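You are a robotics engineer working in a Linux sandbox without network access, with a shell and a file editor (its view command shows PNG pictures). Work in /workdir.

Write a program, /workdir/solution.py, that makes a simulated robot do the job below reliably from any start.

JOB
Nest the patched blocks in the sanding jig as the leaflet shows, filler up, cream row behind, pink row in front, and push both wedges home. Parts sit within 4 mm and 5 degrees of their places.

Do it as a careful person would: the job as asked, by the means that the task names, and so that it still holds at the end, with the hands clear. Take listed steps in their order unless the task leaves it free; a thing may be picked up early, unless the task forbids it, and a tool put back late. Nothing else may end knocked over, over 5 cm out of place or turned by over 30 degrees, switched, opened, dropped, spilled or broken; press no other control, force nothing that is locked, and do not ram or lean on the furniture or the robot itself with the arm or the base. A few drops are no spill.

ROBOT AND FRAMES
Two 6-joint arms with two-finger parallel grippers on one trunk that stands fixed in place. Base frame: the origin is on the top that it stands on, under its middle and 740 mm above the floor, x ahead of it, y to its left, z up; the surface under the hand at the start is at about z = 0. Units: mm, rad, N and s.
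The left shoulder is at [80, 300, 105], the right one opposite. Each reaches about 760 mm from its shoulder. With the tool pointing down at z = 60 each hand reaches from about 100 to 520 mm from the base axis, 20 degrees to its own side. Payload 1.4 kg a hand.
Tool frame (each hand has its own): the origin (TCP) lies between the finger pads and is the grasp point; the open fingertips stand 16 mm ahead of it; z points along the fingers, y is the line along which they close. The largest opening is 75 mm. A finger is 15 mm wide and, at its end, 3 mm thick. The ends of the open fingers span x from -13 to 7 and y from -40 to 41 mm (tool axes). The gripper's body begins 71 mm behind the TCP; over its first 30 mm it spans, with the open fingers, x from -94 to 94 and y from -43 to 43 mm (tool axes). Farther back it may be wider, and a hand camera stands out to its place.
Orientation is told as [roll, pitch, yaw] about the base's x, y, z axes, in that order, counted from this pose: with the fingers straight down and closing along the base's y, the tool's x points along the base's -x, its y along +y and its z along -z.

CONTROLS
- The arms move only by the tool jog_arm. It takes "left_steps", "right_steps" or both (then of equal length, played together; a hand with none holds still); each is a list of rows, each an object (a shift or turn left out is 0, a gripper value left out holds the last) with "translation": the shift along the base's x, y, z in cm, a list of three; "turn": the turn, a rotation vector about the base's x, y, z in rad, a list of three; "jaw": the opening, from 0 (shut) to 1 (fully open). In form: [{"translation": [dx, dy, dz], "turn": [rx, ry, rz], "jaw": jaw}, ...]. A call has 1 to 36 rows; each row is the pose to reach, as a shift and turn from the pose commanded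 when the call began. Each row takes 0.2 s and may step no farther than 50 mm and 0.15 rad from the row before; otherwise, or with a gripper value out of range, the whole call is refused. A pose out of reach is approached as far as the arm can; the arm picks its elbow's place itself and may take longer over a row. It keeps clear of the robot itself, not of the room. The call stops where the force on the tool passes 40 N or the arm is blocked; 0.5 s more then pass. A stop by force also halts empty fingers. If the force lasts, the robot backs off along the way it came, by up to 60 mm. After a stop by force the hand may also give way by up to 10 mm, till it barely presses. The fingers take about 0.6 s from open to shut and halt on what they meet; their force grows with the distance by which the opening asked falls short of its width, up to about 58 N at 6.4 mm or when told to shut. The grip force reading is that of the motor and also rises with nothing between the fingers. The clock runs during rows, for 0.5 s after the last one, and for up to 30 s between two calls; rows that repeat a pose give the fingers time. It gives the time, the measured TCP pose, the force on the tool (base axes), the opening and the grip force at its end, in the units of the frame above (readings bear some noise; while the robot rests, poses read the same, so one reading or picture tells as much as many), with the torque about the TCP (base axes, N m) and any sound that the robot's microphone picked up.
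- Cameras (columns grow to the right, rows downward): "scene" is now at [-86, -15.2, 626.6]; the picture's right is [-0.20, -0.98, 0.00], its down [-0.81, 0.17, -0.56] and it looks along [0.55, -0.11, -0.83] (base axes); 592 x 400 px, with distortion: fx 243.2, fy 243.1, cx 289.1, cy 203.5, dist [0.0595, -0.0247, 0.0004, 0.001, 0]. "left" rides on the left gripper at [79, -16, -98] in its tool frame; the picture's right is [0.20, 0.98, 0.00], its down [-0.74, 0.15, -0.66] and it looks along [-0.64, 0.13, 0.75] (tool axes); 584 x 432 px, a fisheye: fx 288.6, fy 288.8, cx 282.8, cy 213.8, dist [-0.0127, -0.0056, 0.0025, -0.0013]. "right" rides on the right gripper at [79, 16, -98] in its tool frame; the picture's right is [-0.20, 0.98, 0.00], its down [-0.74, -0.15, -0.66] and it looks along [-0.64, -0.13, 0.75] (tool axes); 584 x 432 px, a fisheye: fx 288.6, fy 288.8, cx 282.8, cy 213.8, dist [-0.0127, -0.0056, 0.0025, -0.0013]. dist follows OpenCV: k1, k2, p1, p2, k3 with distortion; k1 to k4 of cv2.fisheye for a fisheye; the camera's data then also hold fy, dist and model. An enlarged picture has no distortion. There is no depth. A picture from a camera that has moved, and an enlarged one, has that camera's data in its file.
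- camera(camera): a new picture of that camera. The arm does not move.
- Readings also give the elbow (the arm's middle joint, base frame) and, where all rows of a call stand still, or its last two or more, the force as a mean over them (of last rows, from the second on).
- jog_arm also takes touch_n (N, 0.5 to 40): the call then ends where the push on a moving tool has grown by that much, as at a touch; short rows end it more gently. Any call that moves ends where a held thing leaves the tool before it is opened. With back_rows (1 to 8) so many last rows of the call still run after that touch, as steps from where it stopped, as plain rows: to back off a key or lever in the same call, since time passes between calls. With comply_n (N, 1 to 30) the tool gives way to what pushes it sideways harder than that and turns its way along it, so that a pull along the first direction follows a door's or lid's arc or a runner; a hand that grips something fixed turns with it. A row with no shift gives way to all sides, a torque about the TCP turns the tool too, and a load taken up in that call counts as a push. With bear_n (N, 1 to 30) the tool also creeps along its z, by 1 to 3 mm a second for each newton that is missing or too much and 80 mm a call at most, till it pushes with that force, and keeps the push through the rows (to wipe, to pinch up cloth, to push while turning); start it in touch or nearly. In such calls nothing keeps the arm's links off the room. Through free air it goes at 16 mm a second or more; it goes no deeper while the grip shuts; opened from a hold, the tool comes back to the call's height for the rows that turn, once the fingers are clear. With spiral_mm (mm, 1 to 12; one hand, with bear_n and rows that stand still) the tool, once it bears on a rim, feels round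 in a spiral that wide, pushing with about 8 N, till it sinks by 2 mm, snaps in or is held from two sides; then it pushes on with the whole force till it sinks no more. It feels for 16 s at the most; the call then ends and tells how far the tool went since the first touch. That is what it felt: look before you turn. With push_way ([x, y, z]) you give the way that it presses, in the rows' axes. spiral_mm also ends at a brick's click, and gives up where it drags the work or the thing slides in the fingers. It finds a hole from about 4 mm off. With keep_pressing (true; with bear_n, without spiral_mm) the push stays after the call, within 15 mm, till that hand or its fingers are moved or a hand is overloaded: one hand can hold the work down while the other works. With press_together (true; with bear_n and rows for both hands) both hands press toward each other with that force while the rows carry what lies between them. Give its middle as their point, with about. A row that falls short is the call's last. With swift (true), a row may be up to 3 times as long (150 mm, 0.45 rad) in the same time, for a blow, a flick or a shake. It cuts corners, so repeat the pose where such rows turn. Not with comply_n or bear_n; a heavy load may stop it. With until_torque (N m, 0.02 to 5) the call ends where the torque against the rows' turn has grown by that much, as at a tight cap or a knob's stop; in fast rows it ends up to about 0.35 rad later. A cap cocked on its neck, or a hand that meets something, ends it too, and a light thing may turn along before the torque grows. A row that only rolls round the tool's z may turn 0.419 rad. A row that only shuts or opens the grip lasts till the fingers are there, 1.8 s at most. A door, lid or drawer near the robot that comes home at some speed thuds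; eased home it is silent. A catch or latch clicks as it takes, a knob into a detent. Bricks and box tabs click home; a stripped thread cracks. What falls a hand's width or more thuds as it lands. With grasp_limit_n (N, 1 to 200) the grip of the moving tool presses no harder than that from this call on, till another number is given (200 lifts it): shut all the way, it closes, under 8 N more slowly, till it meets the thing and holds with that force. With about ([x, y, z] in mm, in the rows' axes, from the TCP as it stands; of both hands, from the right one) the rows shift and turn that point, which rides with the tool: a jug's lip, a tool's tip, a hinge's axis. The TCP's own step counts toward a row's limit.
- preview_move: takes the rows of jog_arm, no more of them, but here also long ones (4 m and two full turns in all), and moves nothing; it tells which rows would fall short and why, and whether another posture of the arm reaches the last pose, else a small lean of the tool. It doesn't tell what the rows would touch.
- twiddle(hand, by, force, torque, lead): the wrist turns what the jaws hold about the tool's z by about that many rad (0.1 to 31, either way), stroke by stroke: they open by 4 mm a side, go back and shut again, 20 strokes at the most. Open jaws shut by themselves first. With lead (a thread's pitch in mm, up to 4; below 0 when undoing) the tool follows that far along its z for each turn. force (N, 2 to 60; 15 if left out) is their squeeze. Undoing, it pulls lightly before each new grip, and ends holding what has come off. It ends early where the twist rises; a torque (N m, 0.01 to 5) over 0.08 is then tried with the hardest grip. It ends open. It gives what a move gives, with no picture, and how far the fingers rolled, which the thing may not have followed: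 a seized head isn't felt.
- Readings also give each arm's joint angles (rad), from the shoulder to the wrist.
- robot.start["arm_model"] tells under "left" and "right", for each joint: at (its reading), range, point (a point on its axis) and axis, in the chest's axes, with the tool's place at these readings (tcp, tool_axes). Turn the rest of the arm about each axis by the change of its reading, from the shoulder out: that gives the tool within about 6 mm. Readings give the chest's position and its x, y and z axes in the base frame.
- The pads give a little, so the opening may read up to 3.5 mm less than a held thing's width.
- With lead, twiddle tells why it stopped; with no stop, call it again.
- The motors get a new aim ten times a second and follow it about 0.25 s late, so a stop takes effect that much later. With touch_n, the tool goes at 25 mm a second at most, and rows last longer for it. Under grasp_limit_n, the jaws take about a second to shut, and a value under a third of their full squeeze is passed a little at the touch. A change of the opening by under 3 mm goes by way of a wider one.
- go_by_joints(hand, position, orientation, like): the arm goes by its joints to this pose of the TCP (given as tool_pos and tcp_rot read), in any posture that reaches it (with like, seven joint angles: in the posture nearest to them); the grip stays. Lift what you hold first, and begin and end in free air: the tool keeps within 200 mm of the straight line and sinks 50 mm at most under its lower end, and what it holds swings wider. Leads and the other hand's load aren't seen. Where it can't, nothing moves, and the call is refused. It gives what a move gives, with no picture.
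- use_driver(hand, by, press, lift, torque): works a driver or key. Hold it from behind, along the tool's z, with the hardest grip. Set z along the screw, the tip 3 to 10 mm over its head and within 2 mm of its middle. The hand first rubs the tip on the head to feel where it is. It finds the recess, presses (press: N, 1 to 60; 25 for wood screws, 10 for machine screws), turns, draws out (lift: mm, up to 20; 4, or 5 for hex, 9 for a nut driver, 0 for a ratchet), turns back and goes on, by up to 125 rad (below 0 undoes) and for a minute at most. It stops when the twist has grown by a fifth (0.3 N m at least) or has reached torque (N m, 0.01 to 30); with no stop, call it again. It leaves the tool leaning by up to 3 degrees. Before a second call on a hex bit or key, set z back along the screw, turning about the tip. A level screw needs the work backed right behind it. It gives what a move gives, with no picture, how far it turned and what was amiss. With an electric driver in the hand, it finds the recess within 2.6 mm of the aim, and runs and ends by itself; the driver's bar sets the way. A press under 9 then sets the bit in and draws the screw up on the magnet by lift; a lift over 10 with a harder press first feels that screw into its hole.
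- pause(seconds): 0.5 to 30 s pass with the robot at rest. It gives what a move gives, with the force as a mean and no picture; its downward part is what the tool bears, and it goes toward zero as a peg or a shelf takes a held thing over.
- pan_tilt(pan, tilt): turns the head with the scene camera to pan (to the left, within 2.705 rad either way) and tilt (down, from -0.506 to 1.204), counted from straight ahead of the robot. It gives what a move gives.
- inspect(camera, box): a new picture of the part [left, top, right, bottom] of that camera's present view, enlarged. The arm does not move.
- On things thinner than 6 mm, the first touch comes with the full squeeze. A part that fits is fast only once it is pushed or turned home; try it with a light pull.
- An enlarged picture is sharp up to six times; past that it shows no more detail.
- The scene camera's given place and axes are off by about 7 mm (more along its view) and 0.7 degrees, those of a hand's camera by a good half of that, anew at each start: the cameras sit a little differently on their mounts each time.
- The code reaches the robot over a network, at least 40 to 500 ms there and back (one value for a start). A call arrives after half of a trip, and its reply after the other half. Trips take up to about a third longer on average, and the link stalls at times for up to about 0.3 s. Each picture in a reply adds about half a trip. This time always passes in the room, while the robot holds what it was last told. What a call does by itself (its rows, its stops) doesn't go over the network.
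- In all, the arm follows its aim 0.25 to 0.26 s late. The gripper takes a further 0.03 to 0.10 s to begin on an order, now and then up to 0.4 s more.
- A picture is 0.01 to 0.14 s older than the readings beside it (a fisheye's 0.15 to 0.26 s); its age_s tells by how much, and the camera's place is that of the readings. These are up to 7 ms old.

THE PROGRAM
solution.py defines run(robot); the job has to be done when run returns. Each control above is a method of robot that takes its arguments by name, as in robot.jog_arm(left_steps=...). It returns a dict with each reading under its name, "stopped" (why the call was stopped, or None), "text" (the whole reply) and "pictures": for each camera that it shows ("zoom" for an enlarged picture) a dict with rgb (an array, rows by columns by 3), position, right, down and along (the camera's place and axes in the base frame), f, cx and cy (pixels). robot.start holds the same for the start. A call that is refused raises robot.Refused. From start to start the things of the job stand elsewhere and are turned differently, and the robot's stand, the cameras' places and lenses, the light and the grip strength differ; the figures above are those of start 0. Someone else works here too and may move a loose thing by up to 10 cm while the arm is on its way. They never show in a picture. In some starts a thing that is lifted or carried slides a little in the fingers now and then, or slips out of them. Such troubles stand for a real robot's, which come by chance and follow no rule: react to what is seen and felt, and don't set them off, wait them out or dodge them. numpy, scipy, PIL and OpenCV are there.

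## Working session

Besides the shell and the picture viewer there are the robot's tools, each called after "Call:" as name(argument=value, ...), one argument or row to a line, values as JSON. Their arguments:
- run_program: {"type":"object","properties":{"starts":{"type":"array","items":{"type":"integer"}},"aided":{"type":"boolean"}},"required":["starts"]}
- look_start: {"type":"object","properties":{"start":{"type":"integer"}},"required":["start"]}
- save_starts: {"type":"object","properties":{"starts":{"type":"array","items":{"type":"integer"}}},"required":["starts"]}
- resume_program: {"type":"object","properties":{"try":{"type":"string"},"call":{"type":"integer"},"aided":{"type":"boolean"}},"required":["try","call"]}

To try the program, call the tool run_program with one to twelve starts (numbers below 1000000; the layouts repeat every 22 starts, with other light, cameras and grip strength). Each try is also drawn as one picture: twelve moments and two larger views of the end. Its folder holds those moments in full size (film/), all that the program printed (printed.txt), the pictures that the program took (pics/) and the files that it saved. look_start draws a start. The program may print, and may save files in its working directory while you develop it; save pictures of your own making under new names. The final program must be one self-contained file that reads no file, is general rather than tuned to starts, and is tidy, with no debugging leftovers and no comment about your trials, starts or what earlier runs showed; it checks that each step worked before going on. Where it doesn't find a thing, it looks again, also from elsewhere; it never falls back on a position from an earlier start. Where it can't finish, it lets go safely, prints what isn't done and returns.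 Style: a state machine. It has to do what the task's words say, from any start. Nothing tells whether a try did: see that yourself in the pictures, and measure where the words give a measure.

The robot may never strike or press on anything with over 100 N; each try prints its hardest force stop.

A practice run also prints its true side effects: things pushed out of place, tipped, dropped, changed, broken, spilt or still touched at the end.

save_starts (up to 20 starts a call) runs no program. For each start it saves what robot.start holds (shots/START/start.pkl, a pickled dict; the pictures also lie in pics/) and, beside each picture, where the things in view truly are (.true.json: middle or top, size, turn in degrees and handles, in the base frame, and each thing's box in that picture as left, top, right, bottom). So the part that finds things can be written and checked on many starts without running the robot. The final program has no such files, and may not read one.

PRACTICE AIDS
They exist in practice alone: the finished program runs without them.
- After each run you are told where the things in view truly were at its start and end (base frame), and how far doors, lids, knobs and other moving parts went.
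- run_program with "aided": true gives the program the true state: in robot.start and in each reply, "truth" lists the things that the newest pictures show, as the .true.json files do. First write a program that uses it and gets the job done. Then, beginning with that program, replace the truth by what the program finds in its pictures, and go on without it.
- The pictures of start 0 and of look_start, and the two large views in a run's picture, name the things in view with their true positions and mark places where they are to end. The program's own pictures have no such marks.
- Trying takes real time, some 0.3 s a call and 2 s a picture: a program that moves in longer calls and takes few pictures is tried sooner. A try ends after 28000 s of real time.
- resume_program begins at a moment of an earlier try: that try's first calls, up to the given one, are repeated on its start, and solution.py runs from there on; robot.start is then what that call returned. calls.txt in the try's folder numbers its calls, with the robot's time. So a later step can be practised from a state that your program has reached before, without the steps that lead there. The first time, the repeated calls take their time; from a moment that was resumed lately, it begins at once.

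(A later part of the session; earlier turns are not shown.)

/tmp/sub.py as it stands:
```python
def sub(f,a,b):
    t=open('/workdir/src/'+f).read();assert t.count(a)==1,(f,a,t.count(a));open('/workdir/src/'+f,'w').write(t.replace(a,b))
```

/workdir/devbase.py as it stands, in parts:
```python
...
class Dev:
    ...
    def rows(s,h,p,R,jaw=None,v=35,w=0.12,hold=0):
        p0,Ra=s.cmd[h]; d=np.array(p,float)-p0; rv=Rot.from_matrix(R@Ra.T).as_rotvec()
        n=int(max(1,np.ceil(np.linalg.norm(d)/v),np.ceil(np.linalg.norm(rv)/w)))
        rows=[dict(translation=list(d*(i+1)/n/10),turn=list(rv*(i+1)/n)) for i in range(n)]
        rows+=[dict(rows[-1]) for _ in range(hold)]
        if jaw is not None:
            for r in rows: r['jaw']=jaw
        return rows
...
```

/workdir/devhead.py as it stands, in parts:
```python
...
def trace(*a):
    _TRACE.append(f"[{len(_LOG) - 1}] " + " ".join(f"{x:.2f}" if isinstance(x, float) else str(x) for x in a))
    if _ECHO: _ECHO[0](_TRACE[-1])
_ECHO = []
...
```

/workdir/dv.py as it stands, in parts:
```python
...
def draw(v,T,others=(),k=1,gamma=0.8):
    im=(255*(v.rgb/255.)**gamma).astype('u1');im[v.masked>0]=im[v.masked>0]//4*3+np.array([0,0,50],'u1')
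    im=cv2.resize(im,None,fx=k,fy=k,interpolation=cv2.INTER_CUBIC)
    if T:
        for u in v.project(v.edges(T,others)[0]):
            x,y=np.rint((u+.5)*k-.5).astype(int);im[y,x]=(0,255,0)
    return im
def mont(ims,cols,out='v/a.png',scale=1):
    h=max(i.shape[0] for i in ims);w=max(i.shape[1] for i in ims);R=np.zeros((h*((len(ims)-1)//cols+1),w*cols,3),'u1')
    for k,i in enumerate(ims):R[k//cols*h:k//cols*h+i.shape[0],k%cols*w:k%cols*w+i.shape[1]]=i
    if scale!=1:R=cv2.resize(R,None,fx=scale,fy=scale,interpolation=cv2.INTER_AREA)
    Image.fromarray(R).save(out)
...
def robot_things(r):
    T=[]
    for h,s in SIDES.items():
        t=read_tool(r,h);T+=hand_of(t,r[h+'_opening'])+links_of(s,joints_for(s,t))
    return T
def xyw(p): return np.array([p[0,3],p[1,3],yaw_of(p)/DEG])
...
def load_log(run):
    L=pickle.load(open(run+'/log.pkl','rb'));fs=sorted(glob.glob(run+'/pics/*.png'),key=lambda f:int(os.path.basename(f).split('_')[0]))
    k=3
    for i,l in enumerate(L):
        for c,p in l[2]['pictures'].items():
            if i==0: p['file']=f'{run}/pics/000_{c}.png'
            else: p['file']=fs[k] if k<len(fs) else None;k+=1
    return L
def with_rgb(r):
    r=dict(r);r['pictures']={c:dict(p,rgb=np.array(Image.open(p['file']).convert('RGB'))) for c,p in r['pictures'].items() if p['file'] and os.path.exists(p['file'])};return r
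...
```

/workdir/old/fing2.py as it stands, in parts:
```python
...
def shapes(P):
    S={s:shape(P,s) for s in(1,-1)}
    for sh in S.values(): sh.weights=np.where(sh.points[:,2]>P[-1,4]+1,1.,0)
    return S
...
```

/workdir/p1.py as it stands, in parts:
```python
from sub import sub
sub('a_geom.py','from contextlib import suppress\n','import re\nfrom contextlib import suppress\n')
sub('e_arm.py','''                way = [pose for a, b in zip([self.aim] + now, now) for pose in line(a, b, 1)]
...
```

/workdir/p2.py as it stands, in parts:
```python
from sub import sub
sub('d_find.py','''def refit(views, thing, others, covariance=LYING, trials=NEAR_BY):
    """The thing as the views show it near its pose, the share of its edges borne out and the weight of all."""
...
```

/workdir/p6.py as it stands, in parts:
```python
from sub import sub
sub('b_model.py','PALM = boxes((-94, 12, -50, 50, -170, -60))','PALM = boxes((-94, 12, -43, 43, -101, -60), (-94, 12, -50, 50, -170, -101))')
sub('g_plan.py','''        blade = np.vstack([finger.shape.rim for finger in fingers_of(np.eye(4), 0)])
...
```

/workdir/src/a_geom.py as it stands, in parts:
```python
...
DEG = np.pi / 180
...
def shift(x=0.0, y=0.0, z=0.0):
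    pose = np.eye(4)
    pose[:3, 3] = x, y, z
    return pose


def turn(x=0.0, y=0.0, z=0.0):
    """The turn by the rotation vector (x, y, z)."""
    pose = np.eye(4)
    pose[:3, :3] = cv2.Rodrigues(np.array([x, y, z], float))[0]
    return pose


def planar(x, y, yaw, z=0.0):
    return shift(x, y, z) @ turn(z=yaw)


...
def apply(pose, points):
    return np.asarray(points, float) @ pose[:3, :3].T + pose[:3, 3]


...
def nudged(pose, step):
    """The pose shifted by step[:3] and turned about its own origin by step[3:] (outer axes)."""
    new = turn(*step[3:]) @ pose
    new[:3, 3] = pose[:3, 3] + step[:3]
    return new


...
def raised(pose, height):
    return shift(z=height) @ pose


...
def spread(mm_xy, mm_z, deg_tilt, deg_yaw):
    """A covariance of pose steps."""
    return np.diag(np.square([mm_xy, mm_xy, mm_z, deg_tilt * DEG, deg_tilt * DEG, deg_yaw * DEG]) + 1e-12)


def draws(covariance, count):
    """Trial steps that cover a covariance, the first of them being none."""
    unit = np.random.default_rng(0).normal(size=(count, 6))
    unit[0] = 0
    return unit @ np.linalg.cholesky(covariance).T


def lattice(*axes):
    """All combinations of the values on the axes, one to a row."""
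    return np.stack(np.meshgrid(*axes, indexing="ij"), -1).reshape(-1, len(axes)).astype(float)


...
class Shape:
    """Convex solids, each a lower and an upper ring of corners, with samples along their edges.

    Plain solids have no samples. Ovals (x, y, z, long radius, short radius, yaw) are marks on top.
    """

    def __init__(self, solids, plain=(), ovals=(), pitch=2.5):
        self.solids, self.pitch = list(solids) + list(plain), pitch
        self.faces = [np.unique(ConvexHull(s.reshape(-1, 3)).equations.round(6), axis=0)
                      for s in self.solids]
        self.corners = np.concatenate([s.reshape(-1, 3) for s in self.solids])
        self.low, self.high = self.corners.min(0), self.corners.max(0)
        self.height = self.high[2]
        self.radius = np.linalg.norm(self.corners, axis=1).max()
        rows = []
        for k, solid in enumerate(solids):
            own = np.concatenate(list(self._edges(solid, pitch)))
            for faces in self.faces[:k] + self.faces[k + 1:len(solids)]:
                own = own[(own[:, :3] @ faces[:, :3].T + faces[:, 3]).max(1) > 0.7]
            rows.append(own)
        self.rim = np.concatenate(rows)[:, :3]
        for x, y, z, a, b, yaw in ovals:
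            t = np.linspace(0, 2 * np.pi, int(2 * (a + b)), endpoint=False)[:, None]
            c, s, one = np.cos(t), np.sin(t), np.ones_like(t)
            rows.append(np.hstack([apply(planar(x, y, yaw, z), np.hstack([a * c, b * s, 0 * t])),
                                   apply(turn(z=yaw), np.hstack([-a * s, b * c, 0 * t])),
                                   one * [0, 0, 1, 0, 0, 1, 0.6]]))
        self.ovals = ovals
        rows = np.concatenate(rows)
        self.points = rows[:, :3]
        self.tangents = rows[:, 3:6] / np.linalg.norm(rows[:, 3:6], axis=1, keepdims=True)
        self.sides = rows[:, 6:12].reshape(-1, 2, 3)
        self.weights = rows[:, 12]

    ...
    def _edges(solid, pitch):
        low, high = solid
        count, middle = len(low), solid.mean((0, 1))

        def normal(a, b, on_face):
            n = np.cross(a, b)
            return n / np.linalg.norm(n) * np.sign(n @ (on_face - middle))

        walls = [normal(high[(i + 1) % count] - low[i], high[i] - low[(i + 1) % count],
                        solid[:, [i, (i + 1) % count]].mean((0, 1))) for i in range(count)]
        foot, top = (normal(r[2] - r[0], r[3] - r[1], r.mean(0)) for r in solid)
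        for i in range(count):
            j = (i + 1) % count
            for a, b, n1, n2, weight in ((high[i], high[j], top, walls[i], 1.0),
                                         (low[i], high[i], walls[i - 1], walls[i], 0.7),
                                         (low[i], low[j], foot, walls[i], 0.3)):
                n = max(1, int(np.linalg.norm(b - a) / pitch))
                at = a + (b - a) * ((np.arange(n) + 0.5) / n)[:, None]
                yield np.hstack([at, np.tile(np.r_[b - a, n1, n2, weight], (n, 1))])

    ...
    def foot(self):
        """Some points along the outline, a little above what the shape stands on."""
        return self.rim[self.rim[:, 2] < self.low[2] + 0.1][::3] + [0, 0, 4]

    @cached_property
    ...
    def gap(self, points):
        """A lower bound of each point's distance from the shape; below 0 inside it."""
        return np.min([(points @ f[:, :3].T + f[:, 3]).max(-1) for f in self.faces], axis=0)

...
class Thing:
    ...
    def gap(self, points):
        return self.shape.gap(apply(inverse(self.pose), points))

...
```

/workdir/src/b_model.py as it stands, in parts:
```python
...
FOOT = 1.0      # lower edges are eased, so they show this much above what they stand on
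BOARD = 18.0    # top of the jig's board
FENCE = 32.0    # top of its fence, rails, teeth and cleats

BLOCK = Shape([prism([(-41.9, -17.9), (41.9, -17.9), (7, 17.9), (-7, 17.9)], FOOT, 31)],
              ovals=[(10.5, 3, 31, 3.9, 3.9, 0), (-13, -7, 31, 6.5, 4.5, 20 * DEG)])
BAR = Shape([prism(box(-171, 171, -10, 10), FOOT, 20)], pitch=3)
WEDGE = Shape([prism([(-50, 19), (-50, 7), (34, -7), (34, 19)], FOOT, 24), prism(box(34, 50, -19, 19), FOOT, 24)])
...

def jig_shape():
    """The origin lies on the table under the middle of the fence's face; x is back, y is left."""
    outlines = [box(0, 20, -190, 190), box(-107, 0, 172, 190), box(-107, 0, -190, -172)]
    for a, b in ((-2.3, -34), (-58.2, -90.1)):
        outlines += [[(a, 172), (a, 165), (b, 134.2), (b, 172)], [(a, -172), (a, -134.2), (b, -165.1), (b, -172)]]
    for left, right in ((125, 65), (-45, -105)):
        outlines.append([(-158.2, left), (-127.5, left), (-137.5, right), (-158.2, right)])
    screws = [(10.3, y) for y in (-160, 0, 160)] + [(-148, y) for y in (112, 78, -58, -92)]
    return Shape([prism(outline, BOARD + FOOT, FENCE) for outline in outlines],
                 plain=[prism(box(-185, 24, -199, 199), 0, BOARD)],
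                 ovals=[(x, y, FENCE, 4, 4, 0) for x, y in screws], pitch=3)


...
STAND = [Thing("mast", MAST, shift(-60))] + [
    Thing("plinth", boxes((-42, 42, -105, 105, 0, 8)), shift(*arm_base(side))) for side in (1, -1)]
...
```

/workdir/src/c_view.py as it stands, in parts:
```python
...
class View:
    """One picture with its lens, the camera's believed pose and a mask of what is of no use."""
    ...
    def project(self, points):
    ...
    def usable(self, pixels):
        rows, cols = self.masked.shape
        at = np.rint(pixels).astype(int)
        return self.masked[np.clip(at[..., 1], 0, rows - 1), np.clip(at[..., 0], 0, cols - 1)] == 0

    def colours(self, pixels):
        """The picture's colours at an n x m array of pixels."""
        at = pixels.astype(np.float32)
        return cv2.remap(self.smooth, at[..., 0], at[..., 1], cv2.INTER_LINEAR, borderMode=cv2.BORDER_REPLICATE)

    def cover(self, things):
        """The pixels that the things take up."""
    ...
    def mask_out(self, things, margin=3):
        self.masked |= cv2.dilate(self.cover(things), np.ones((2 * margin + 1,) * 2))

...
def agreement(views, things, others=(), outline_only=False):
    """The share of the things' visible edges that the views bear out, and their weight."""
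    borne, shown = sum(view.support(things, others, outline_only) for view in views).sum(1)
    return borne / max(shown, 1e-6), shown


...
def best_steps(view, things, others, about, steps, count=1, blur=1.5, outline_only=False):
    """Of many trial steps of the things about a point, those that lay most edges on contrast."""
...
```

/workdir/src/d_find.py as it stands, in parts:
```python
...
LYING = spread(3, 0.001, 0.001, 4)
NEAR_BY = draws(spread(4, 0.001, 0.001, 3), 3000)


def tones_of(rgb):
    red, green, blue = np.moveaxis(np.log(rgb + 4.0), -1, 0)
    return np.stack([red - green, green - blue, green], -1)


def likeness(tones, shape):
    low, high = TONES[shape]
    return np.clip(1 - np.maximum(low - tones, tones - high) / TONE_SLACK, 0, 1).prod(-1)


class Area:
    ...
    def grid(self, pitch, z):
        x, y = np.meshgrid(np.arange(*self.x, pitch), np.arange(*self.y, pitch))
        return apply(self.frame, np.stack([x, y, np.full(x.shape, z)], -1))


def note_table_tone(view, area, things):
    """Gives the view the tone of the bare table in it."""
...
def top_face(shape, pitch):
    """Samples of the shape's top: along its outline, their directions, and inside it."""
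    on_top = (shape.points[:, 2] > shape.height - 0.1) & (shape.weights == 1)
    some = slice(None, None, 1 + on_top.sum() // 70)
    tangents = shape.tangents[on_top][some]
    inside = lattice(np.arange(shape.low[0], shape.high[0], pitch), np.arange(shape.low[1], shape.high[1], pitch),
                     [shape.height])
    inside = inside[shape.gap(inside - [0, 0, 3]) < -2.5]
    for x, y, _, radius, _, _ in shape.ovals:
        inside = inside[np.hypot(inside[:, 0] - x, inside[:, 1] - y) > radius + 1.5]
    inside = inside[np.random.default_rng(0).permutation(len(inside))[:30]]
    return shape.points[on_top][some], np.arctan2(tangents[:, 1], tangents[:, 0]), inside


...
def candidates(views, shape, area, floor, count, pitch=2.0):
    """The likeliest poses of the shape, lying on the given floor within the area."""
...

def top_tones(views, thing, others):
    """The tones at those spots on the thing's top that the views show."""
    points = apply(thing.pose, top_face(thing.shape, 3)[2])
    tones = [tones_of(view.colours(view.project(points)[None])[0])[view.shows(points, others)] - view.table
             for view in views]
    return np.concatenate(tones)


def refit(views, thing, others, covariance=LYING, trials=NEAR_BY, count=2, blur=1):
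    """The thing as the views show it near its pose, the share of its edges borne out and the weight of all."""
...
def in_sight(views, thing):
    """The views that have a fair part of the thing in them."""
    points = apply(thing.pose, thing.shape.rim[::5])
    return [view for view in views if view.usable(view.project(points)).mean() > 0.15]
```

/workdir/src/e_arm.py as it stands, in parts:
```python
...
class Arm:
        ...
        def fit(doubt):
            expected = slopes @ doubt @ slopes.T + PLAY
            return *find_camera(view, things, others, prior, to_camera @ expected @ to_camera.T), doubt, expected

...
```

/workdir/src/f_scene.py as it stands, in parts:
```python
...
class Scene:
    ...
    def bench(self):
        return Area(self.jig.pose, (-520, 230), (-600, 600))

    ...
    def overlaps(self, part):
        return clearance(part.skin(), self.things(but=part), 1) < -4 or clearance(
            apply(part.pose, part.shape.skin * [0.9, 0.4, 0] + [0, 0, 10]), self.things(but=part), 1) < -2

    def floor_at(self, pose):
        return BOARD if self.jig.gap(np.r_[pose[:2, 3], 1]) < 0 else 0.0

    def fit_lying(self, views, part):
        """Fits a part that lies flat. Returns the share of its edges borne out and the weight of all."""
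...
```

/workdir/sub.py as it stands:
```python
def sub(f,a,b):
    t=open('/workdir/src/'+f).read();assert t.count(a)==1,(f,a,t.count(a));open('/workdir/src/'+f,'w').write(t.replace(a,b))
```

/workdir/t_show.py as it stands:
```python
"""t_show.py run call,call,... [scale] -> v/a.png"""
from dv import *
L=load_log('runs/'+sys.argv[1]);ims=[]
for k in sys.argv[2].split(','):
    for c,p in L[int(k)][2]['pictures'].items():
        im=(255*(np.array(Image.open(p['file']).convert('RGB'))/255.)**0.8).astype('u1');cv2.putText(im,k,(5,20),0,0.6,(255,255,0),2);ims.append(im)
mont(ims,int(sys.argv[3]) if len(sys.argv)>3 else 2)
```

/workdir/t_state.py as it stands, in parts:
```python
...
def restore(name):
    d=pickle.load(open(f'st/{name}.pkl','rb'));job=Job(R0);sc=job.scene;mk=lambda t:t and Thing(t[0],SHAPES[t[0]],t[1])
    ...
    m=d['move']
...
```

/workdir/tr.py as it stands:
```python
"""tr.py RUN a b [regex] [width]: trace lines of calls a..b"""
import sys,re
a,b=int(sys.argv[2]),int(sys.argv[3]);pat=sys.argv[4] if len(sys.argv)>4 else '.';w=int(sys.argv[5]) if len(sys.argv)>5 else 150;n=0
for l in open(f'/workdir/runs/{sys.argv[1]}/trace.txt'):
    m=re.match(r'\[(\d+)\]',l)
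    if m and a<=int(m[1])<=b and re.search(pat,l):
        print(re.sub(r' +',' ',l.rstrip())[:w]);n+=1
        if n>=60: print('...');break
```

```bash
cd /workdir && cat devhead.py; ls runs/017_start16 | head; sed -n 488,530p runs/017_start16/calls.txt | cut -c1-150
```

```text
import pickle as _pickle, time as _time, traceback as _tb
import numpy as np
U = np.array([1, 1, 1, 57.3, 57.3, 57.3])
np.set_printoptions(precision=2, suppress=True, linewidth=220)
_TRACE, _LOG = [], []
def xyw(p): return np.array([p[0, 3], p[1, 3], np.degrees(np.arctan2(p[1, 0], p[0, 0]))])
def trace(*a):
    _TRACE.append(f"[{len(_LOG) - 1}] " + " ".join(f"{x:.2f}" if isinstance(x, float) else str(x) for x in a))
    if _ECHO: _ECHO[0](_TRACE[-1])
_ECHO = []
def _strip(r):
    d = {k: v for k, v in r.items() if k != "pictures"}
    d["pictures"] = {c: {k: v for k, v in p.items() if k != "rgb"} for c, p in r.get("pictures", {}).items()}
    return d
class _Logged:
    def __init__(s, robot):
        s._r, s.start, s.Refused = robot, robot.start, robot.Refused
        _LOG.append(("start", {}, _strip(robot.start), _time.time(), _time.process_time()))
    def __getattr__(s, name):
        def call(**k):
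            try: r = getattr(s._r, name)(**k)
            except s.Refused as e:
                _LOG.append((name, k, {"refused": str(e), "pictures": {}}, _time.time(), _time.process_time())); raise
            _LOG.append((name, k, _strip(r), _time.time(), _time.process_time()))
            return r
        return call
def _dev_run(robot, main):
    try: main(_Logged(robot))
    except Exception: trace(_tb.format_exc()); print(_tb.format_exc()[-600:])
    finally:
        _pickle.dump(_LOG, open("log.pkl", "wb")); open("trace.txt", "w").write("\n".join(_TRACE) + "\n")
        print("calls", len(_LOG), "real", round(_time.time() - _LOG[0][3]), "cpu", round(_time.process_time() - _LOG[0][4]))
calls.txt
film
film.png
log.pkl
pics
printed.txt
solution.py
trace.txt
488 1223.0 s jog_arm
489 1223.1 s camera
490 1225.8 s jog_arm
491 1227.4 s jog_arm
492 1227.6 s camera
493 1231.3 s jog_arm
494 1231.5 s camera
495 1233.9 s jog_arm
496 1235.6 s jog_arm
497 1237.5 s jog_arm
498 1240.6 s jog_arm
499 1242.7 s jog_arm
500 1249.8 s jog_arm
501 1250.0 s camera
502 1250.2 s inspect
503 1250.5 s inspect
504 1250.7 s inspect
505 1251.0 s inspect
506 1251.2 s inspect
507 1251.5 s inspect
508 1251.7 s inspect
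509 1252.0 s inspect
510 1267.8 s jog_arm
511 1267.9 s camera
512 1274.6 s jog_arm
513 1274.8 s camera
514 1286.0 s jog_arm
515 1287.5 s jog_arm
516 1287.6 s camera
517 1299.4 s jog_arm
518 1301.7 s jog_arm
519 1308.8 s jog_arm
520 1308.9 s camera
521 1319.6 s jog_arm
522 1319.7 s camera
523 1331.0 s jog_arm
524 1335.7 s jog_arm
525 1342.0 s jog_arm
526 1342.2 s camera
527 1353.1 s jog_arm
528 1353.2 s camera
529 1360.0 s jog_arm
530 1360.2 s camera
```

```bash
cd /workdir && python3 tr.py 017_start16 480 510 'STATE|TROUBLE|PLAN|held|send' 170 && python3 t_show.py 017_start16 506,509,516,520 2
```

```text
[480] send right 5 51.80 {} None [-0.24 2.5 0.54 0.04 -0.26 0.24] [-0.2, -0.1, 0.8] 52.30
[481] send right 5 None {'touch_n': 12.0} None [ 0.06 0.86 1.25 0.09 -0.37 -0. ] [0.0, 0.2, 1.3] 52.30
[482] send right 3 0 {'grasp_limit_n': 40.0} None [-0.04 0.46 0.25 -0.12 -0.21 -0.07] [-3.0, -1.0, -0.1] 35.00
[483] send right 8 None {} None [ 0.75 0.08 -0.57 -0.04 -0.27 -0.07] [-0.2, -0.8, -1.1] 35.00
[484] held 0.95 [ 0.69 0.5 -1.28 -0.1 0.99 0.03] [ 0.61 0.15 -0.96 -0.09 1.21 -0.06]
[484] STATE carry
[485] send right 24 None {} None [-0.82 -1.82 -1.58 -0.22 -0.01 -0.23] [3.0, 3.0, 1.3] 35.00
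[485] STATE seat
[486] held 0.98 [ 0.09 0.1 -0.31 -0.01 -0.12 0.02] [ 0.7 0.24 -1.27 -0.1 1.1 -0.04]
[487] send right 2 None {} None [ 0.39 -0.86 1.41 0.24 -0.25 -0.49] [-3.5, -2.5, -1.2] 35.00
[488] send right 10 None {'touch_n': 12.0} None [-0.45 -1.37 -0.48 0.04 0.37 -0.23] [2.1, 3.8, 1.8] 35.00
[488] STATE adjust
[489] held 0.95 [-1.79 -0.43 2.06 -0.01 -0.76 -0.06] [-1.09 -0.18 0.79 -0.11 0.33 -0.1 ]
[489] STATE release
[490] send right 3 48.80 {} None [-0.75 -0.97 -0.78 -0.11 0.38 -0.28] [0.7, 0.1, -0.2] 49.00
[491] send right 5 None {} None [ 1.46 0.88 1.31 0.45 -0.44 -0. ] [-1.1, 0.0, -0.3] 49.00
[491] STATE verify
[492] STATE choose
[492] PLAN cream block 4 from the left approach right cream [ -71.21 -280.9 -89.78] [-18. -26.05 -90. ] 51.80 [ 0.77 295.94 38.99 0.02 -0. -0.61] [ 0.68 553.66 56.99 0.1 
[492] STATE approach
[493] send right 10 51.80 {} None [-1.5 -1.36 1.44 0.07 0.17 0.09] [0.0, 0.0, 0.6] 51.70
[494] STATE grasp
[495] send right 5 51.80 {} None [-0.14 -0.38 1.29 0.34 0.11 -0.41] [-0.2, -1.4, 1.1] 51.70
[496] send right 5 None {'touch_n': 12.0} None [-0.34 0.34 0.91 0.26 0.19 -0.18] [0.3, -0.5, 0.3] 51.70
[497] send right 3 0 {'grasp_limit_n': 40.0} None [ 0.36 0.14 0.31 0.21 -0.03 -0.3 ] [-1.8, -1.4, 0.1] 35.10
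[498] send right 8 None {} stopped in row 8 (right hand): the held thing left the tool; [ 0.56 0.57 0.27 0.26 -0.14 -0.22] [-0.2, 0.5, 0.1] 0.10
[498] TROUBLE the right arm was stopped: stopped in row 8 (right hand): the held thing left the tool; the commanded pose is now the measured one
[498] STATE recover
[499] send right 7 None {} None [ 0.93 1.31 -0.82 0.08 -0.08 0.11] [0.6, 0.2, -0.8] 0.10
[499] STATE survey
[500] send right 30 0.10 {} None [-0.36 -0.7 -0.08 -0.18 0.13 0.12] [0.4, 0.7, -0.3] 0.10
[509] STATE search
[510] send left 21 75.00 {} None [-0.15 2.22 -1.8 0.36 0.19 -0.58] [1.9, 0.0, 0.9] 75.10
```

View /workdir/v/a.png

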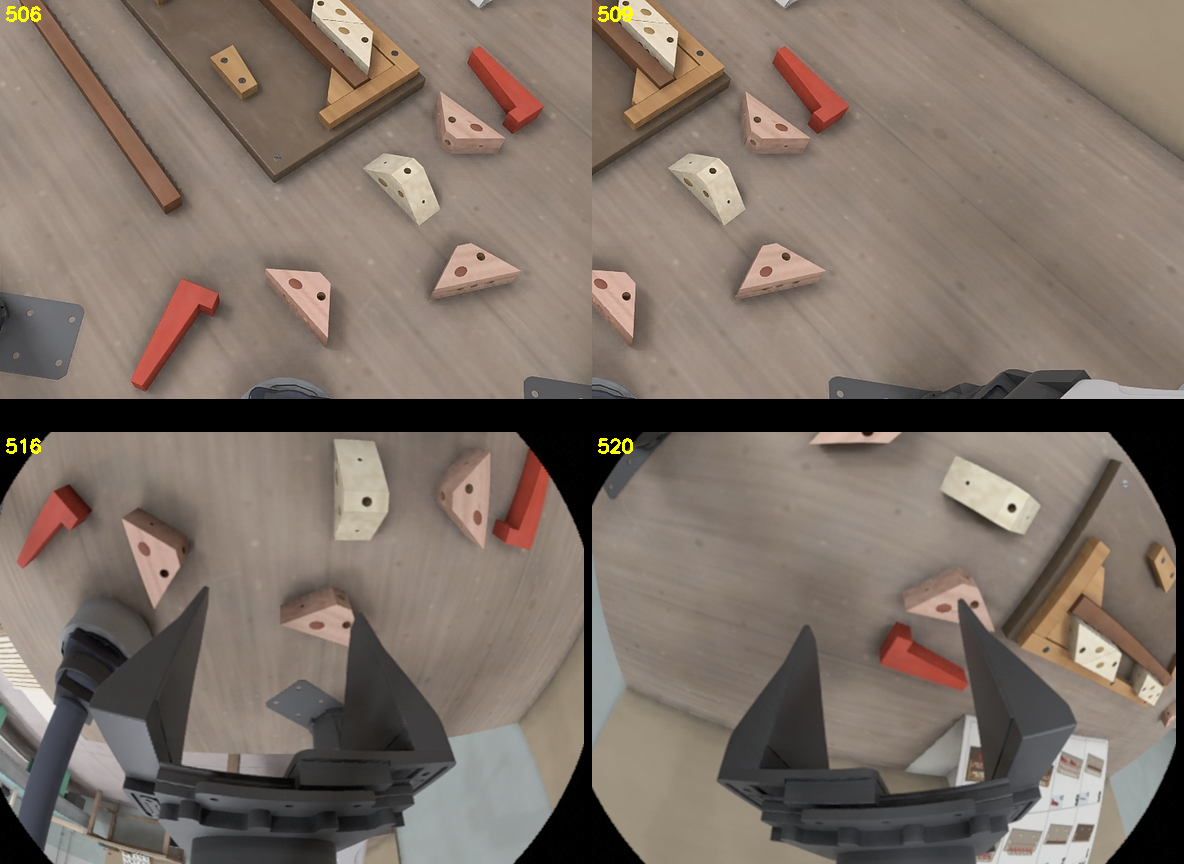

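```bash
cd /workdir && cat > t_under.py <<'E'
from t_state import *
job=restore('017_start16_500');L=load_log('runs/017_start16')
P=np.array([[267,-84,18.]]);ims=[]
for k in range(501,len(L)):
    for c,p in L[k][2]['pictures'].items():
        if c in('left','right') and p['file'] and os.path.exists(p['file']):
            v=View(with_rgb(L[k][2])['pictures'][c]);u=v.project(P)[0];d=v.pose[:3,3]-P[0]
            if v.usable(u[None])[0] and np.linalg.norm(d)<400 and 50<u[0]<530 and 30<u[1]<400 and -d@v.pose[:3,2]>50:
                im=np.pad(v.rgb,((80,80),(80,80),(0,0)))[int(u[1]):int(u[1])+160,int(u[0]):int(u[0])+160];im=cv2.resize(im,None,fx=1.5,fy=1.5,interpolation=cv2.INTER_CUBIC)
                cv2.putText(im,'%d b%d'%(k,np.degrees(np.arctan2(d[1],d[0]))),(5,20),0,0.6,(255,255,0),2);ims.append(im)
print(len(ims));mont(ims[:20],5)
E
python3 t_under.py
```

```text
37
```

View /workdir/v/a.png

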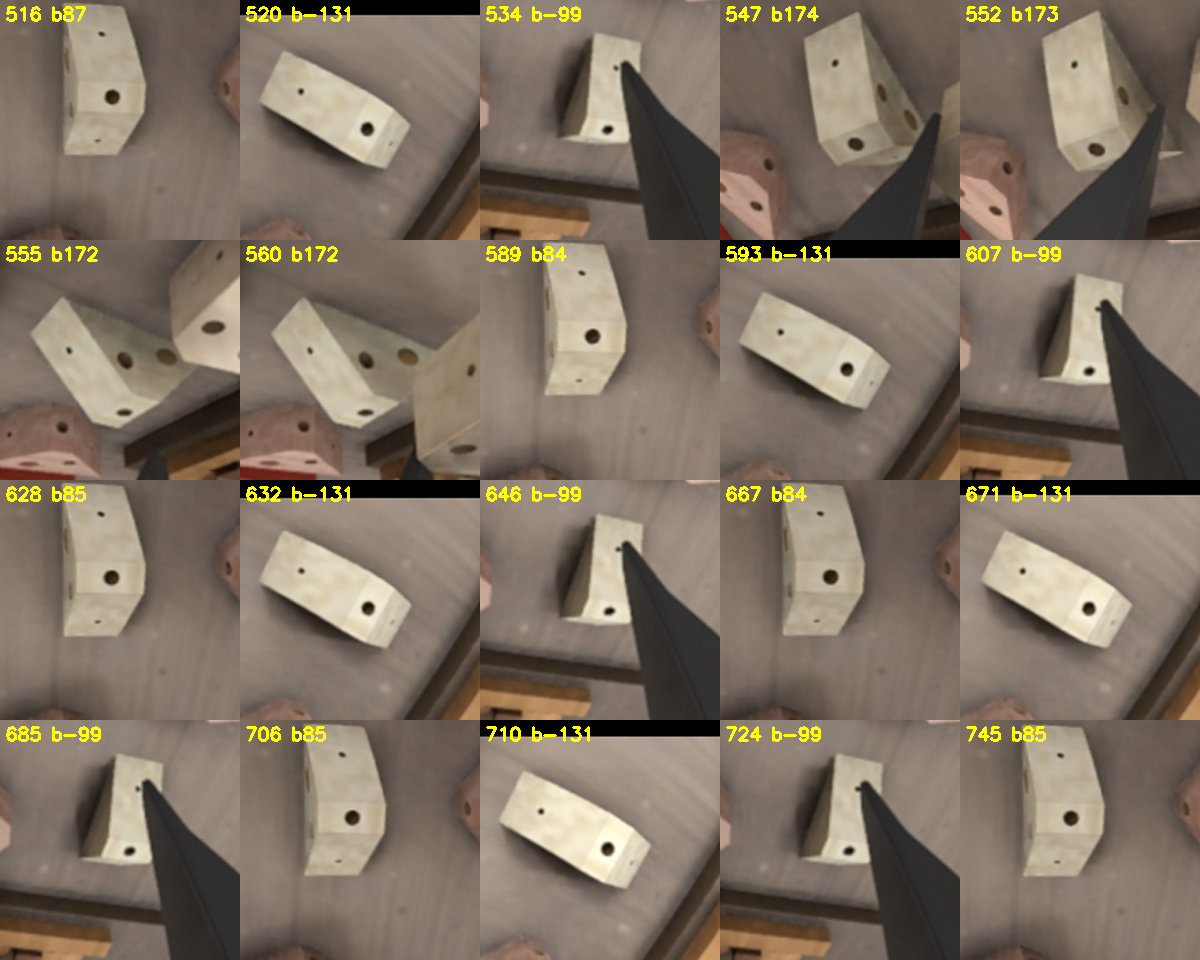

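```bash
cd /workdir && cp -r src old/src_017b && cat > ed1.py <<'E'
from sub import sub
sub('a_geom.py','''    Plain solids have no samples. Ovals (x, y, z, long radius, short radius, yaw) are marks on top.
    """

    def __init__(self, solids, plain=(), ovals=(), pitch=2.5):
        self.solids, self.pitch = list(solids) + list(plain), pitch
''','''    Plain solids have no samples. Ovals (pose, long radius, short radius) are marks on the faces.
    """

    def __init__(self, solids, plain=(), ovals=(), pitch=2.5, upright=None):
        self.solids, self.ovals, self.pitch = list(solids) + list(plain), ovals, pitch
        self.upright, self.is_upright = upright or self, upright is None
''')
sub('a_geom.py','''        for x, y, z, a, b, yaw in ovals:
            t = np.linspace(0, 2 * np.pi, int(2 * (a + b)), endpoint=False)[:, None]
            c, s, one = np.cos(t), np.sin(t), np.ones_like(t)
            rows.append(np.hstack([apply(planar(x, y, yaw, z), np.hstack([a * c, b * s, 0 * t])),
                                   apply(turn(z=yaw), np.hstack([-a * s, b * c, 0 * t])),
                                   one * [0, 0, 1, 0, 0, 1, 0.6]]))
        self.ovals = ovals
''','''        for pose, a, b in ovals:
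            t = np.linspace(0, 2 * np.pi, int(2 * (a + b)), endpoint=False)[:, None]
            c, s, (x, y, z, middle) = np.cos(t), np.sin(t), pose[:3].T
            rows.append(np.hstack([middle + a * c * x + b * s * y, b * c * y - a * s * x,
                                   np.tile(np.r_[z, z, 0.6], (len(t), 1))]))
''')
sub('a_geom.py','''            for a, b, n1, n2, weight in ((high[i], high[j], top, walls[i], 1.0),
                                         (low[i], high[i], walls[i - 1], walls[i], 0.7),
                                         (low[i], low[j], foot, walls[i], 0.3)):
''','''            for a, b, n1, n2 in ((high[i], high[j], top, walls[i]), (low[i], high[i], walls[i - 1], walls[i]),
                                 (low[i], low[j], foot, walls[i])):
                weight = (1.0, 0.7, 0.3)[sum(end[2] < solid[..., 2].min() + 0.5 for end in (a, b))]
''')
sub('a_geom.py','''        return self.rim[self.rim[:, 2] < self.low[2] + 0.1][::3] + [0, 0, 4]
''','''        return self.rim[self.rim[:, 2] < self.low[2] + 0.5][::3] + [0, 0, 4]
''')
sub('b_model.py','''ovals=[(10.5, 3, 31, 3.9, 3.9, 0), (-13, -7, 31, 6.5, 4.5, 20 * DEG)])''','''ovals=[(shift(10.5, 3, 31), 3.9, 3.9), (FILLER, 6.5, 4.5)])''')
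sub('b_model.py','''BLOCK = Shape(''','''FILLER = planar(-13, -7, 20 * DEG, 31)      # the patch on a block's top

BLOCK = Shape(''')
sub('b_model.py','''FENCE = 32.0    # top of its fence, rails, teeth and cleats

FILLER''','''FENCE = 32.0    # top of its fence, rails, teeth and cleats
FILLER''')
sub('b_model.py','ovals=[(x, y, FENCE, 4, 4, 0) for x, y in screws]','ovals=[(shift(x, y, FENCE), 4, 4) for x, y in screws]')
sub('b_model.py','''def jig_shape():''','''def overturned(shape, x, yaws, roll_over):
    """The shape on each of its sides and on its top, with the origin under the point x along it.

    A quarter turn about its own x axis brings each of these nearer to upright.
    """
    for axes in [turn(x=-np.pi / 2) @ turn(z=yaw * DEG) for yaw in yaws] + [roll_over]:
        pose = axes @ shift(-x, 0, -(FOOT + shape.height) / 2)
        pose = raised(pose, -apply(pose, shape.corners)[:, 2].min())
        yield Shape([apply(pose, solid) for solid in shape.solids], upright=shape,
                    ovals=[(pose @ mark, a, b) for mark, a, b in shape.ovals])


OVERTURNED = {BLOCK: list(overturned(BLOCK, 0, (180, 45.73, -45.73, 0), turn(y=np.pi))),
              WEDGE: list(overturned(WEDGE, 42, (0, 197.2), turn(x=np.pi))), BAR: []}


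def jig_shape():''')
sub('d_find.py','''    for x, y, _, radius, _, _ in shape.ovals:
        inside = inside[np.hypot(inside[:, 0] - x, inside[:, 1] - y) > radius + 1.5]
''','''    for pose, radius, _ in shape.ovals:
        inside = inside[np.linalg.norm(inside - pose[:3, 3], axis=1) > radius + 1.5]
''')
sub('d_find.py','''def top_tones(views, thing, others):
    """The tones at those spots on the thing's top that the views show."""
    points = apply(thing.pose, top_face(thing.shape, 3)[2])
    tones =''','''def patches(views, shape, area, things, count, pitch=4.0):
    """The middles of the largest patches in the area that have the shape's tone and are none of the things."""
    ground = area.grid(pitch, 20)
    tone = np.zeros(ground.shape[:2], np.float32)
    for view in views:
        pixels = view.project(ground)
        known = cv2.remap(cv2.dilate(view.cover(things), np.ones((7, 7))), pixels.astype(np.float32), None, 0)
        alike = likeness(tones_of(view.colours(pixels)) - view.table, shape)
        np.maximum(tone, alike * view.usable(pixels) * (known == 0), out=tone)
    tone, spots = cv2.GaussianBlur(tone, (0, 0), 12 / pitch), []
    while len(spots) < count and tone.max() > 0.35:
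        spots.append(ground[np.unravel_index(tone.argmax(), tone.shape)])
        tone[np.linalg.norm(ground - spots[-1], axis=-1) < 45] = 0
    return spots


def likeliest(views, shapes, spot, others):
    """Of the shapes, lying anyhow about the spot, the one that fits best, with its share and weight as in refit."""
    def merit(thing):
        share, shown = agreement(views, [thing], others)
        return shown * (share - 0.65)

    things = [Thing(None, shape, shift(*spot) @ turn(z=yaw * 15 * DEG)) for shape in shapes for yaw in range(24)]
    for thing in things:
        thing.pose = nudged(thing.pose, best_steps(views[0], [thing], others, spot, AROUND)[0])
    fits = [refit(views, thing, others) for thing in sorted(things, key=merit)[-16:]]
    for f in sorted(fits, key=lambda fit: -merit(fit[0]))[:4]: trace("likeliest", shapes.index(f[0].shape), xyw(f[0].pose), f[1], f[2], merit(f[0]))  #dev
    return max(fits, key=lambda fit: merit(fit[0]))


def tones_at(views, points, others):
    """The tones at those of the points that the views show."""
    tones =''')
sub('d_find.py','''NEAR_BY = draws(spread(4, 0.001, 0.001, 3), 3000)
''','''NEAR_BY = draws(spread(4, 0.001, 0.001, 3), 3000)
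AROUND = lattice(np.arange(-45, 46, 2.5), np.arange(-45, 46, 2.5), [0], [0], [0], np.arange(-5, 6, 5) * DEG)
''')
E
python3 ed1.py && cat > t_over.py <<'E'
from t_state import *
devhead._ECHO.append(print)
job=restore('017_start16_500');sc=job.scene;L=load_log('runs/017_start16')
for s in OVERTURNED[BLOCK]+OVERTURNED[WEDGE]: print(s.low,s.high,len(s.foot),s.gap(np.array([[0,0,20.]])))
def head(k):
    r=with_rgb(L[k][2]);v=View(list(r['pictures'].values())[0]);v.pose=v.told@sc.camera_error;v.mask_out(robot_things(L[500][2]),1);return v
views=[head(k) for k in range(502,510)]
for v in views: note_table_tone(v,sc.bench(),sc.things())
print(len(sc.parts))
ims=[]
for shape in (BLOCK,WEDGE):
    t=time.time();spots=patches(views,shape,sc.bench(),sc.parts+[sc.leaflet],4);print(spots,time.time()-t)
    for spot in spots:
        spot=spot*[1,1,0];own=in_sight(views,Thing(None,shape,shift(*spot)));t=time.time()
        th,share,shown=likeliest(own,[shape]+OVERTURNED[shape],spot,sc.things());print(time.time()-t,len(own))
        ims.append(draw(own[0],[th],sc.things()))
mont(ims,2)
E
python3 t_over.py
```

```text
[-41.9 -15.    0. ] [41.9 15.  35.8] 30 [-15.]
[-17.7 -15.    0. ] [42.07 15.   60.01] 21 [-15.]
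[-42.07 -15.     0.  ] [17.7  15.   60.01] 21 [-15.]
[-41.9 -15.    0. ] [41.9 15.  35.8] 12 [-15.]
[-41.9 -17.9   0. ] [41.9 17.9 30. ] 26 [-10.]
[-92.  -11.5   0. ] [ 8.  11.5 38. ] 32 [-8.]
[-13.26 -11.5    0.  ] [93.5  11.5  41.03] 8 [-7.85]
[-92. -19.   0.] [ 8. 19. 23.] 34 [-3.]
15
[array([550.95, 810.4 ,  20.  ]), array([533.49, 736.97,  20.  ]), array([-98.78,  73.6 ,  20.  ]), array([566.43, 584.02,  20.  ])] 0.28952908515930176
[-1] likeliest 0 [581.61 856.52  -5.17] 0.48 34.80 -6.05
[-1] likeliest 5 [583.1  858.75  -5.59] 0.46 33.58 -6.25
[-1] likeliest 5 [584.29 861.79 123.06] 0.46 34.37 -6.42
[-1] likeliest 5 [580.88 853.34   2.86] 0.46 37.25 -6.92
4.259347915649414 1
[-1] likeliest 2 [ 586.91  773.71 -133.72] 0.49 38.70 -6.15
[-1] likeliest 3 [586.91 773.71  46.28] 0.49 38.70 -6.15
[-1] likeliest 1 [ 490.25  771.02 -129.04] 0.12 30.10 -16.06
[-1] likeliest 1 [490.25 771.02  50.96] 0.12 30.10 -16.07
5.798216819763184 1
[-1] likeliest 5 [-151.46   55.96  122.27] 0.08 13.00 -7.45
[-1] likeliest 3 [-68.31  28.47 159.83] 0.15 53.40 -26.61
[-1] likeliest 2 [-68.31  28.47 -20.17] 0.15 53.40 -26.61
[-1] likeliest 5 [-143.78   31.14 -174.94] 0.00 45.00 -29.25
6.149292707443237 2
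[-1] likeliest 1 [510.33 601.6   49.57] 0.44 44.58 -9.20
[-1] likeliest 1 [ 510.33  601.6  -130.43] 0.44 44.58 -9.20
[-1] likeliest 2 [543.65 618.08  40.5 ] 0.28 34.20 -12.63
[-1] likeliest 4 [ 581.85  591.5  -135.19] 0.40 52.87 -13.27
5.961368799209595 1
[] 0.2632901668548584
```

```bash
cd /workdir && cat > ed1.py <<'E'
from sub import sub
sub('d_find.py','''    tone, spots = cv2.GaussianBlur(tone, (0, 0), 12 / pitch), []
    while len(spots) < count and tone.max() > 0.35:
        spots.append(ground[np.unravel_index(tone.argmax(), tone.shape)])
        tone[np.linalg.norm(ground - spots[-1], axis=-1) < 45] = 0
    return spots
''','''    tone, spots = cv2.GaussianBlur(tone, (0, 0), 12 / pitch) - 2 * cv2.GaussianBlur(tone, (0, 0), 60 / pitch), []
    while len(spots) < count and tone.max() > 0.25:
        spots.append(ground[np.unravel_index(tone.argmax(), tone.shape)] * [1, 1, 0])
        trace("patch", spots[-1], float(tone.max()))  #dev
        tone[np.linalg.norm(ground - spots[-1], axis=-1) < 50] = 0
    return spots
''')
sub('d_find.py','''"""The middles of the largest patches in the area that have the shape's tone and are none of the things."""''','''"""The spots in the area where a small patch has the shape's tone and is none of the things."""''')
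E
python3 ed1.py; sed -i 's/sc.parts+\[sc.leaflet\]/sc.parts+[sc.leaflet]+STAND/' t_over.py; python3 t_over.py | tail -n +9
```

```text
15
[] 0.2770049571990967
[] 0.27307915687561035Traceback (most recent call last):
  File "/workdir/t_over.py", line 17, in <module>
    mont(ims,2)
    ~~~~^^^^^^^
  File "/workdir/dv.py", line 23, in mont
    h=max(i.shape[0] for i in ims);w=max(i.shape[1] for i in ims);R=np.zeros((h*((len(ims)-1)//cols+1),w*cols,3),'u1')
ValueError: max() iterable argument is empty
```

```bash
cd /workdir && cat > t_x.py <<'E'
exec(open('t_over.py').read().split('print(len(sc.parts))')[0])
ims=[]
for v in views:
    u=v.project(np.array([[267,-84,20.]]))
    if v.usable(u)[0]:
        T=tones_of(v.smooth)-v.table;u=u[0].astype(int)
        print(v.table,T[u[1]-20:u[1]+21:10,u[0]-20:u[0]+21:10].transpose(2,0,1))
        ims+=[v.rgb,(np.dstack([likeness(T,BLOCK),v.cover(sc.parts+[sc.leaflet]+STAND)*.5,v.masked*.5])*255).astype('u1')]
mont(ims,2)
E
python3 t_x.py | tail -n +9
```

```text
[0.13 0.11 4.78] [[[-0.07 -0.06 -0.06 -0.05 -0.01]
  [-0.05 -0.05  0.04 -0.07 -0.03]
  [-0.02 -0.05 -0.05 -0.06 -0.06]
  [-0.04 -0.05 -0.05 -0.05 -0.06]
  [ 0.01 -0.03 -0.05 -0.05 -0.03]]

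 [[ 0.02  0.04  0.03  0.03 -0.01]
  [ 0.03  0.04  0.18  0.03  0.02]
  [ 0.1   0.05  0.05  0.03  0.03]
  [ 0.04  0.05  0.04  0.05  0.04]
  [-0.01  0.03  0.05  0.04  0.08]]

 [[ 0.4   0.41  0.43  0.54 -0.12]
  [ 0.42  0.39 -0.47  0.58  0.31]
  [ 0.17  0.29  0.51  0.5   0.5 ]
  [-0.09  0.21  0.44  0.49  0.51]
  [-0.17 -0.07  0.23  0.49  0.1 ]]]
[0.14 0.11 4.73] [[[-0.07 -0.06 -0.06 -0.05 -0.01]
  [-0.06 -0.06 -0.02 -0.07 -0.05]
  [-0.01 -0.06 -0.06 -0.06 -0.06]
  [-0.03 -0.07 -0.06 -0.05 -0.07]
  [-0.   -0.03 -0.06 -0.05 -0.03]]

 [[ 0.02  0.03  0.03  0.03 -0.02]
  [ 0.03  0.04  0.08  0.02  0.02]
  [ 0.11  0.05  0.04  0.02  0.04]
  [ 0.04  0.05  0.04  0.05  0.04]
  [-0.    0.03  0.04  0.03  0.08]]

 [[ 0.42  0.45  0.47  0.58 -0.06]
  [ 0.46  0.44 -0.03  0.63  0.42]
  [ 0.18  0.36  0.55  0.54  0.55]
  [-0.15  0.28  0.48  0.52  0.55]
  [-0.13 -0.06  0.29  0.52  0.11]]]
```

View /workdir/v/a.png

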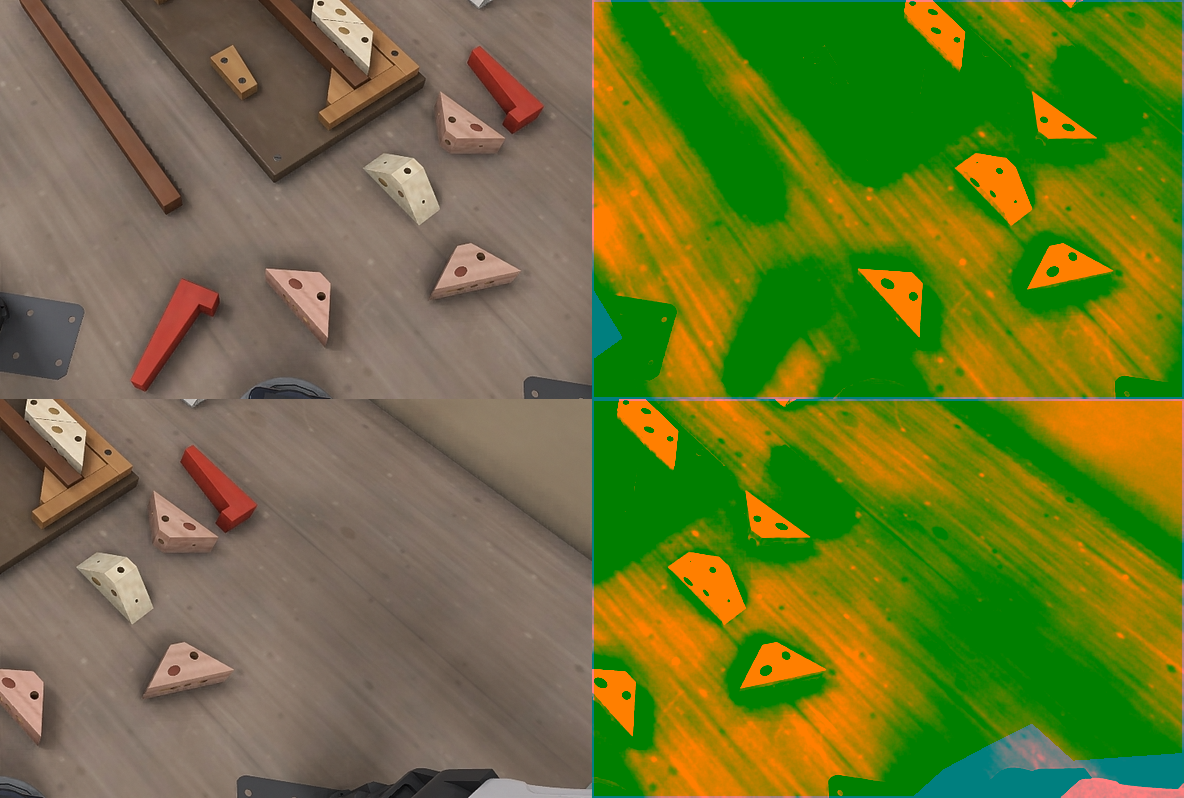

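```bash
cd /workdir && cat > t_x.py <<'E'
exec(open('t_over.py').read().split('print(len(sc.parts))')[0])
import d_find
for shape in (BLOCK,):
  for pose in candidates(views,shape,sc.bench(),0,24):
    p=Thing(None,shape,pose);own=in_sight(views,p)
    if not sc.overlaps(p): print(xyw(pose),sc.floor_at(pose),own and sc.fit_lying(own,p),xyw(p.pose))
    else: print('known')
E
python3 t_x.py | tail -n +9
```

```text
known
known
known
known
known
known
known
known
known
known
known
known
known
[ 746.9    68.05 -135.89] 0.0 (np.float64(0.4835639348696198), np.float64(179.9380962548156)) [ 746.88   66.28 -134.35]
known
known
known
[ 678.56   -2.21 -135.89] 0.0 (np.float64(0.4540125498081553), np.float64(215.06219506736738)) [ 679.96   -2.51 -134.3 ]
[ 608.79  -73.88 -135.89] 0.0 (np.float64(0.44732107594862436), np.float64(227.49097703546667)) [ 609.41  -74.94 -134.38]
known
known
known
[ 641.53  -41.57 -135.89] 0.0 (np.float64(0.43756578927817336), np.float64(221.51726544556027)) [ 642.03  -41.49 -134.41]
[ 573.18 -111.83 -135.89] 0.0 (np.float64(0.42053516700732063), np.float64(233.1579163110009)) [ 573.34 -111.89 -134.36]
```

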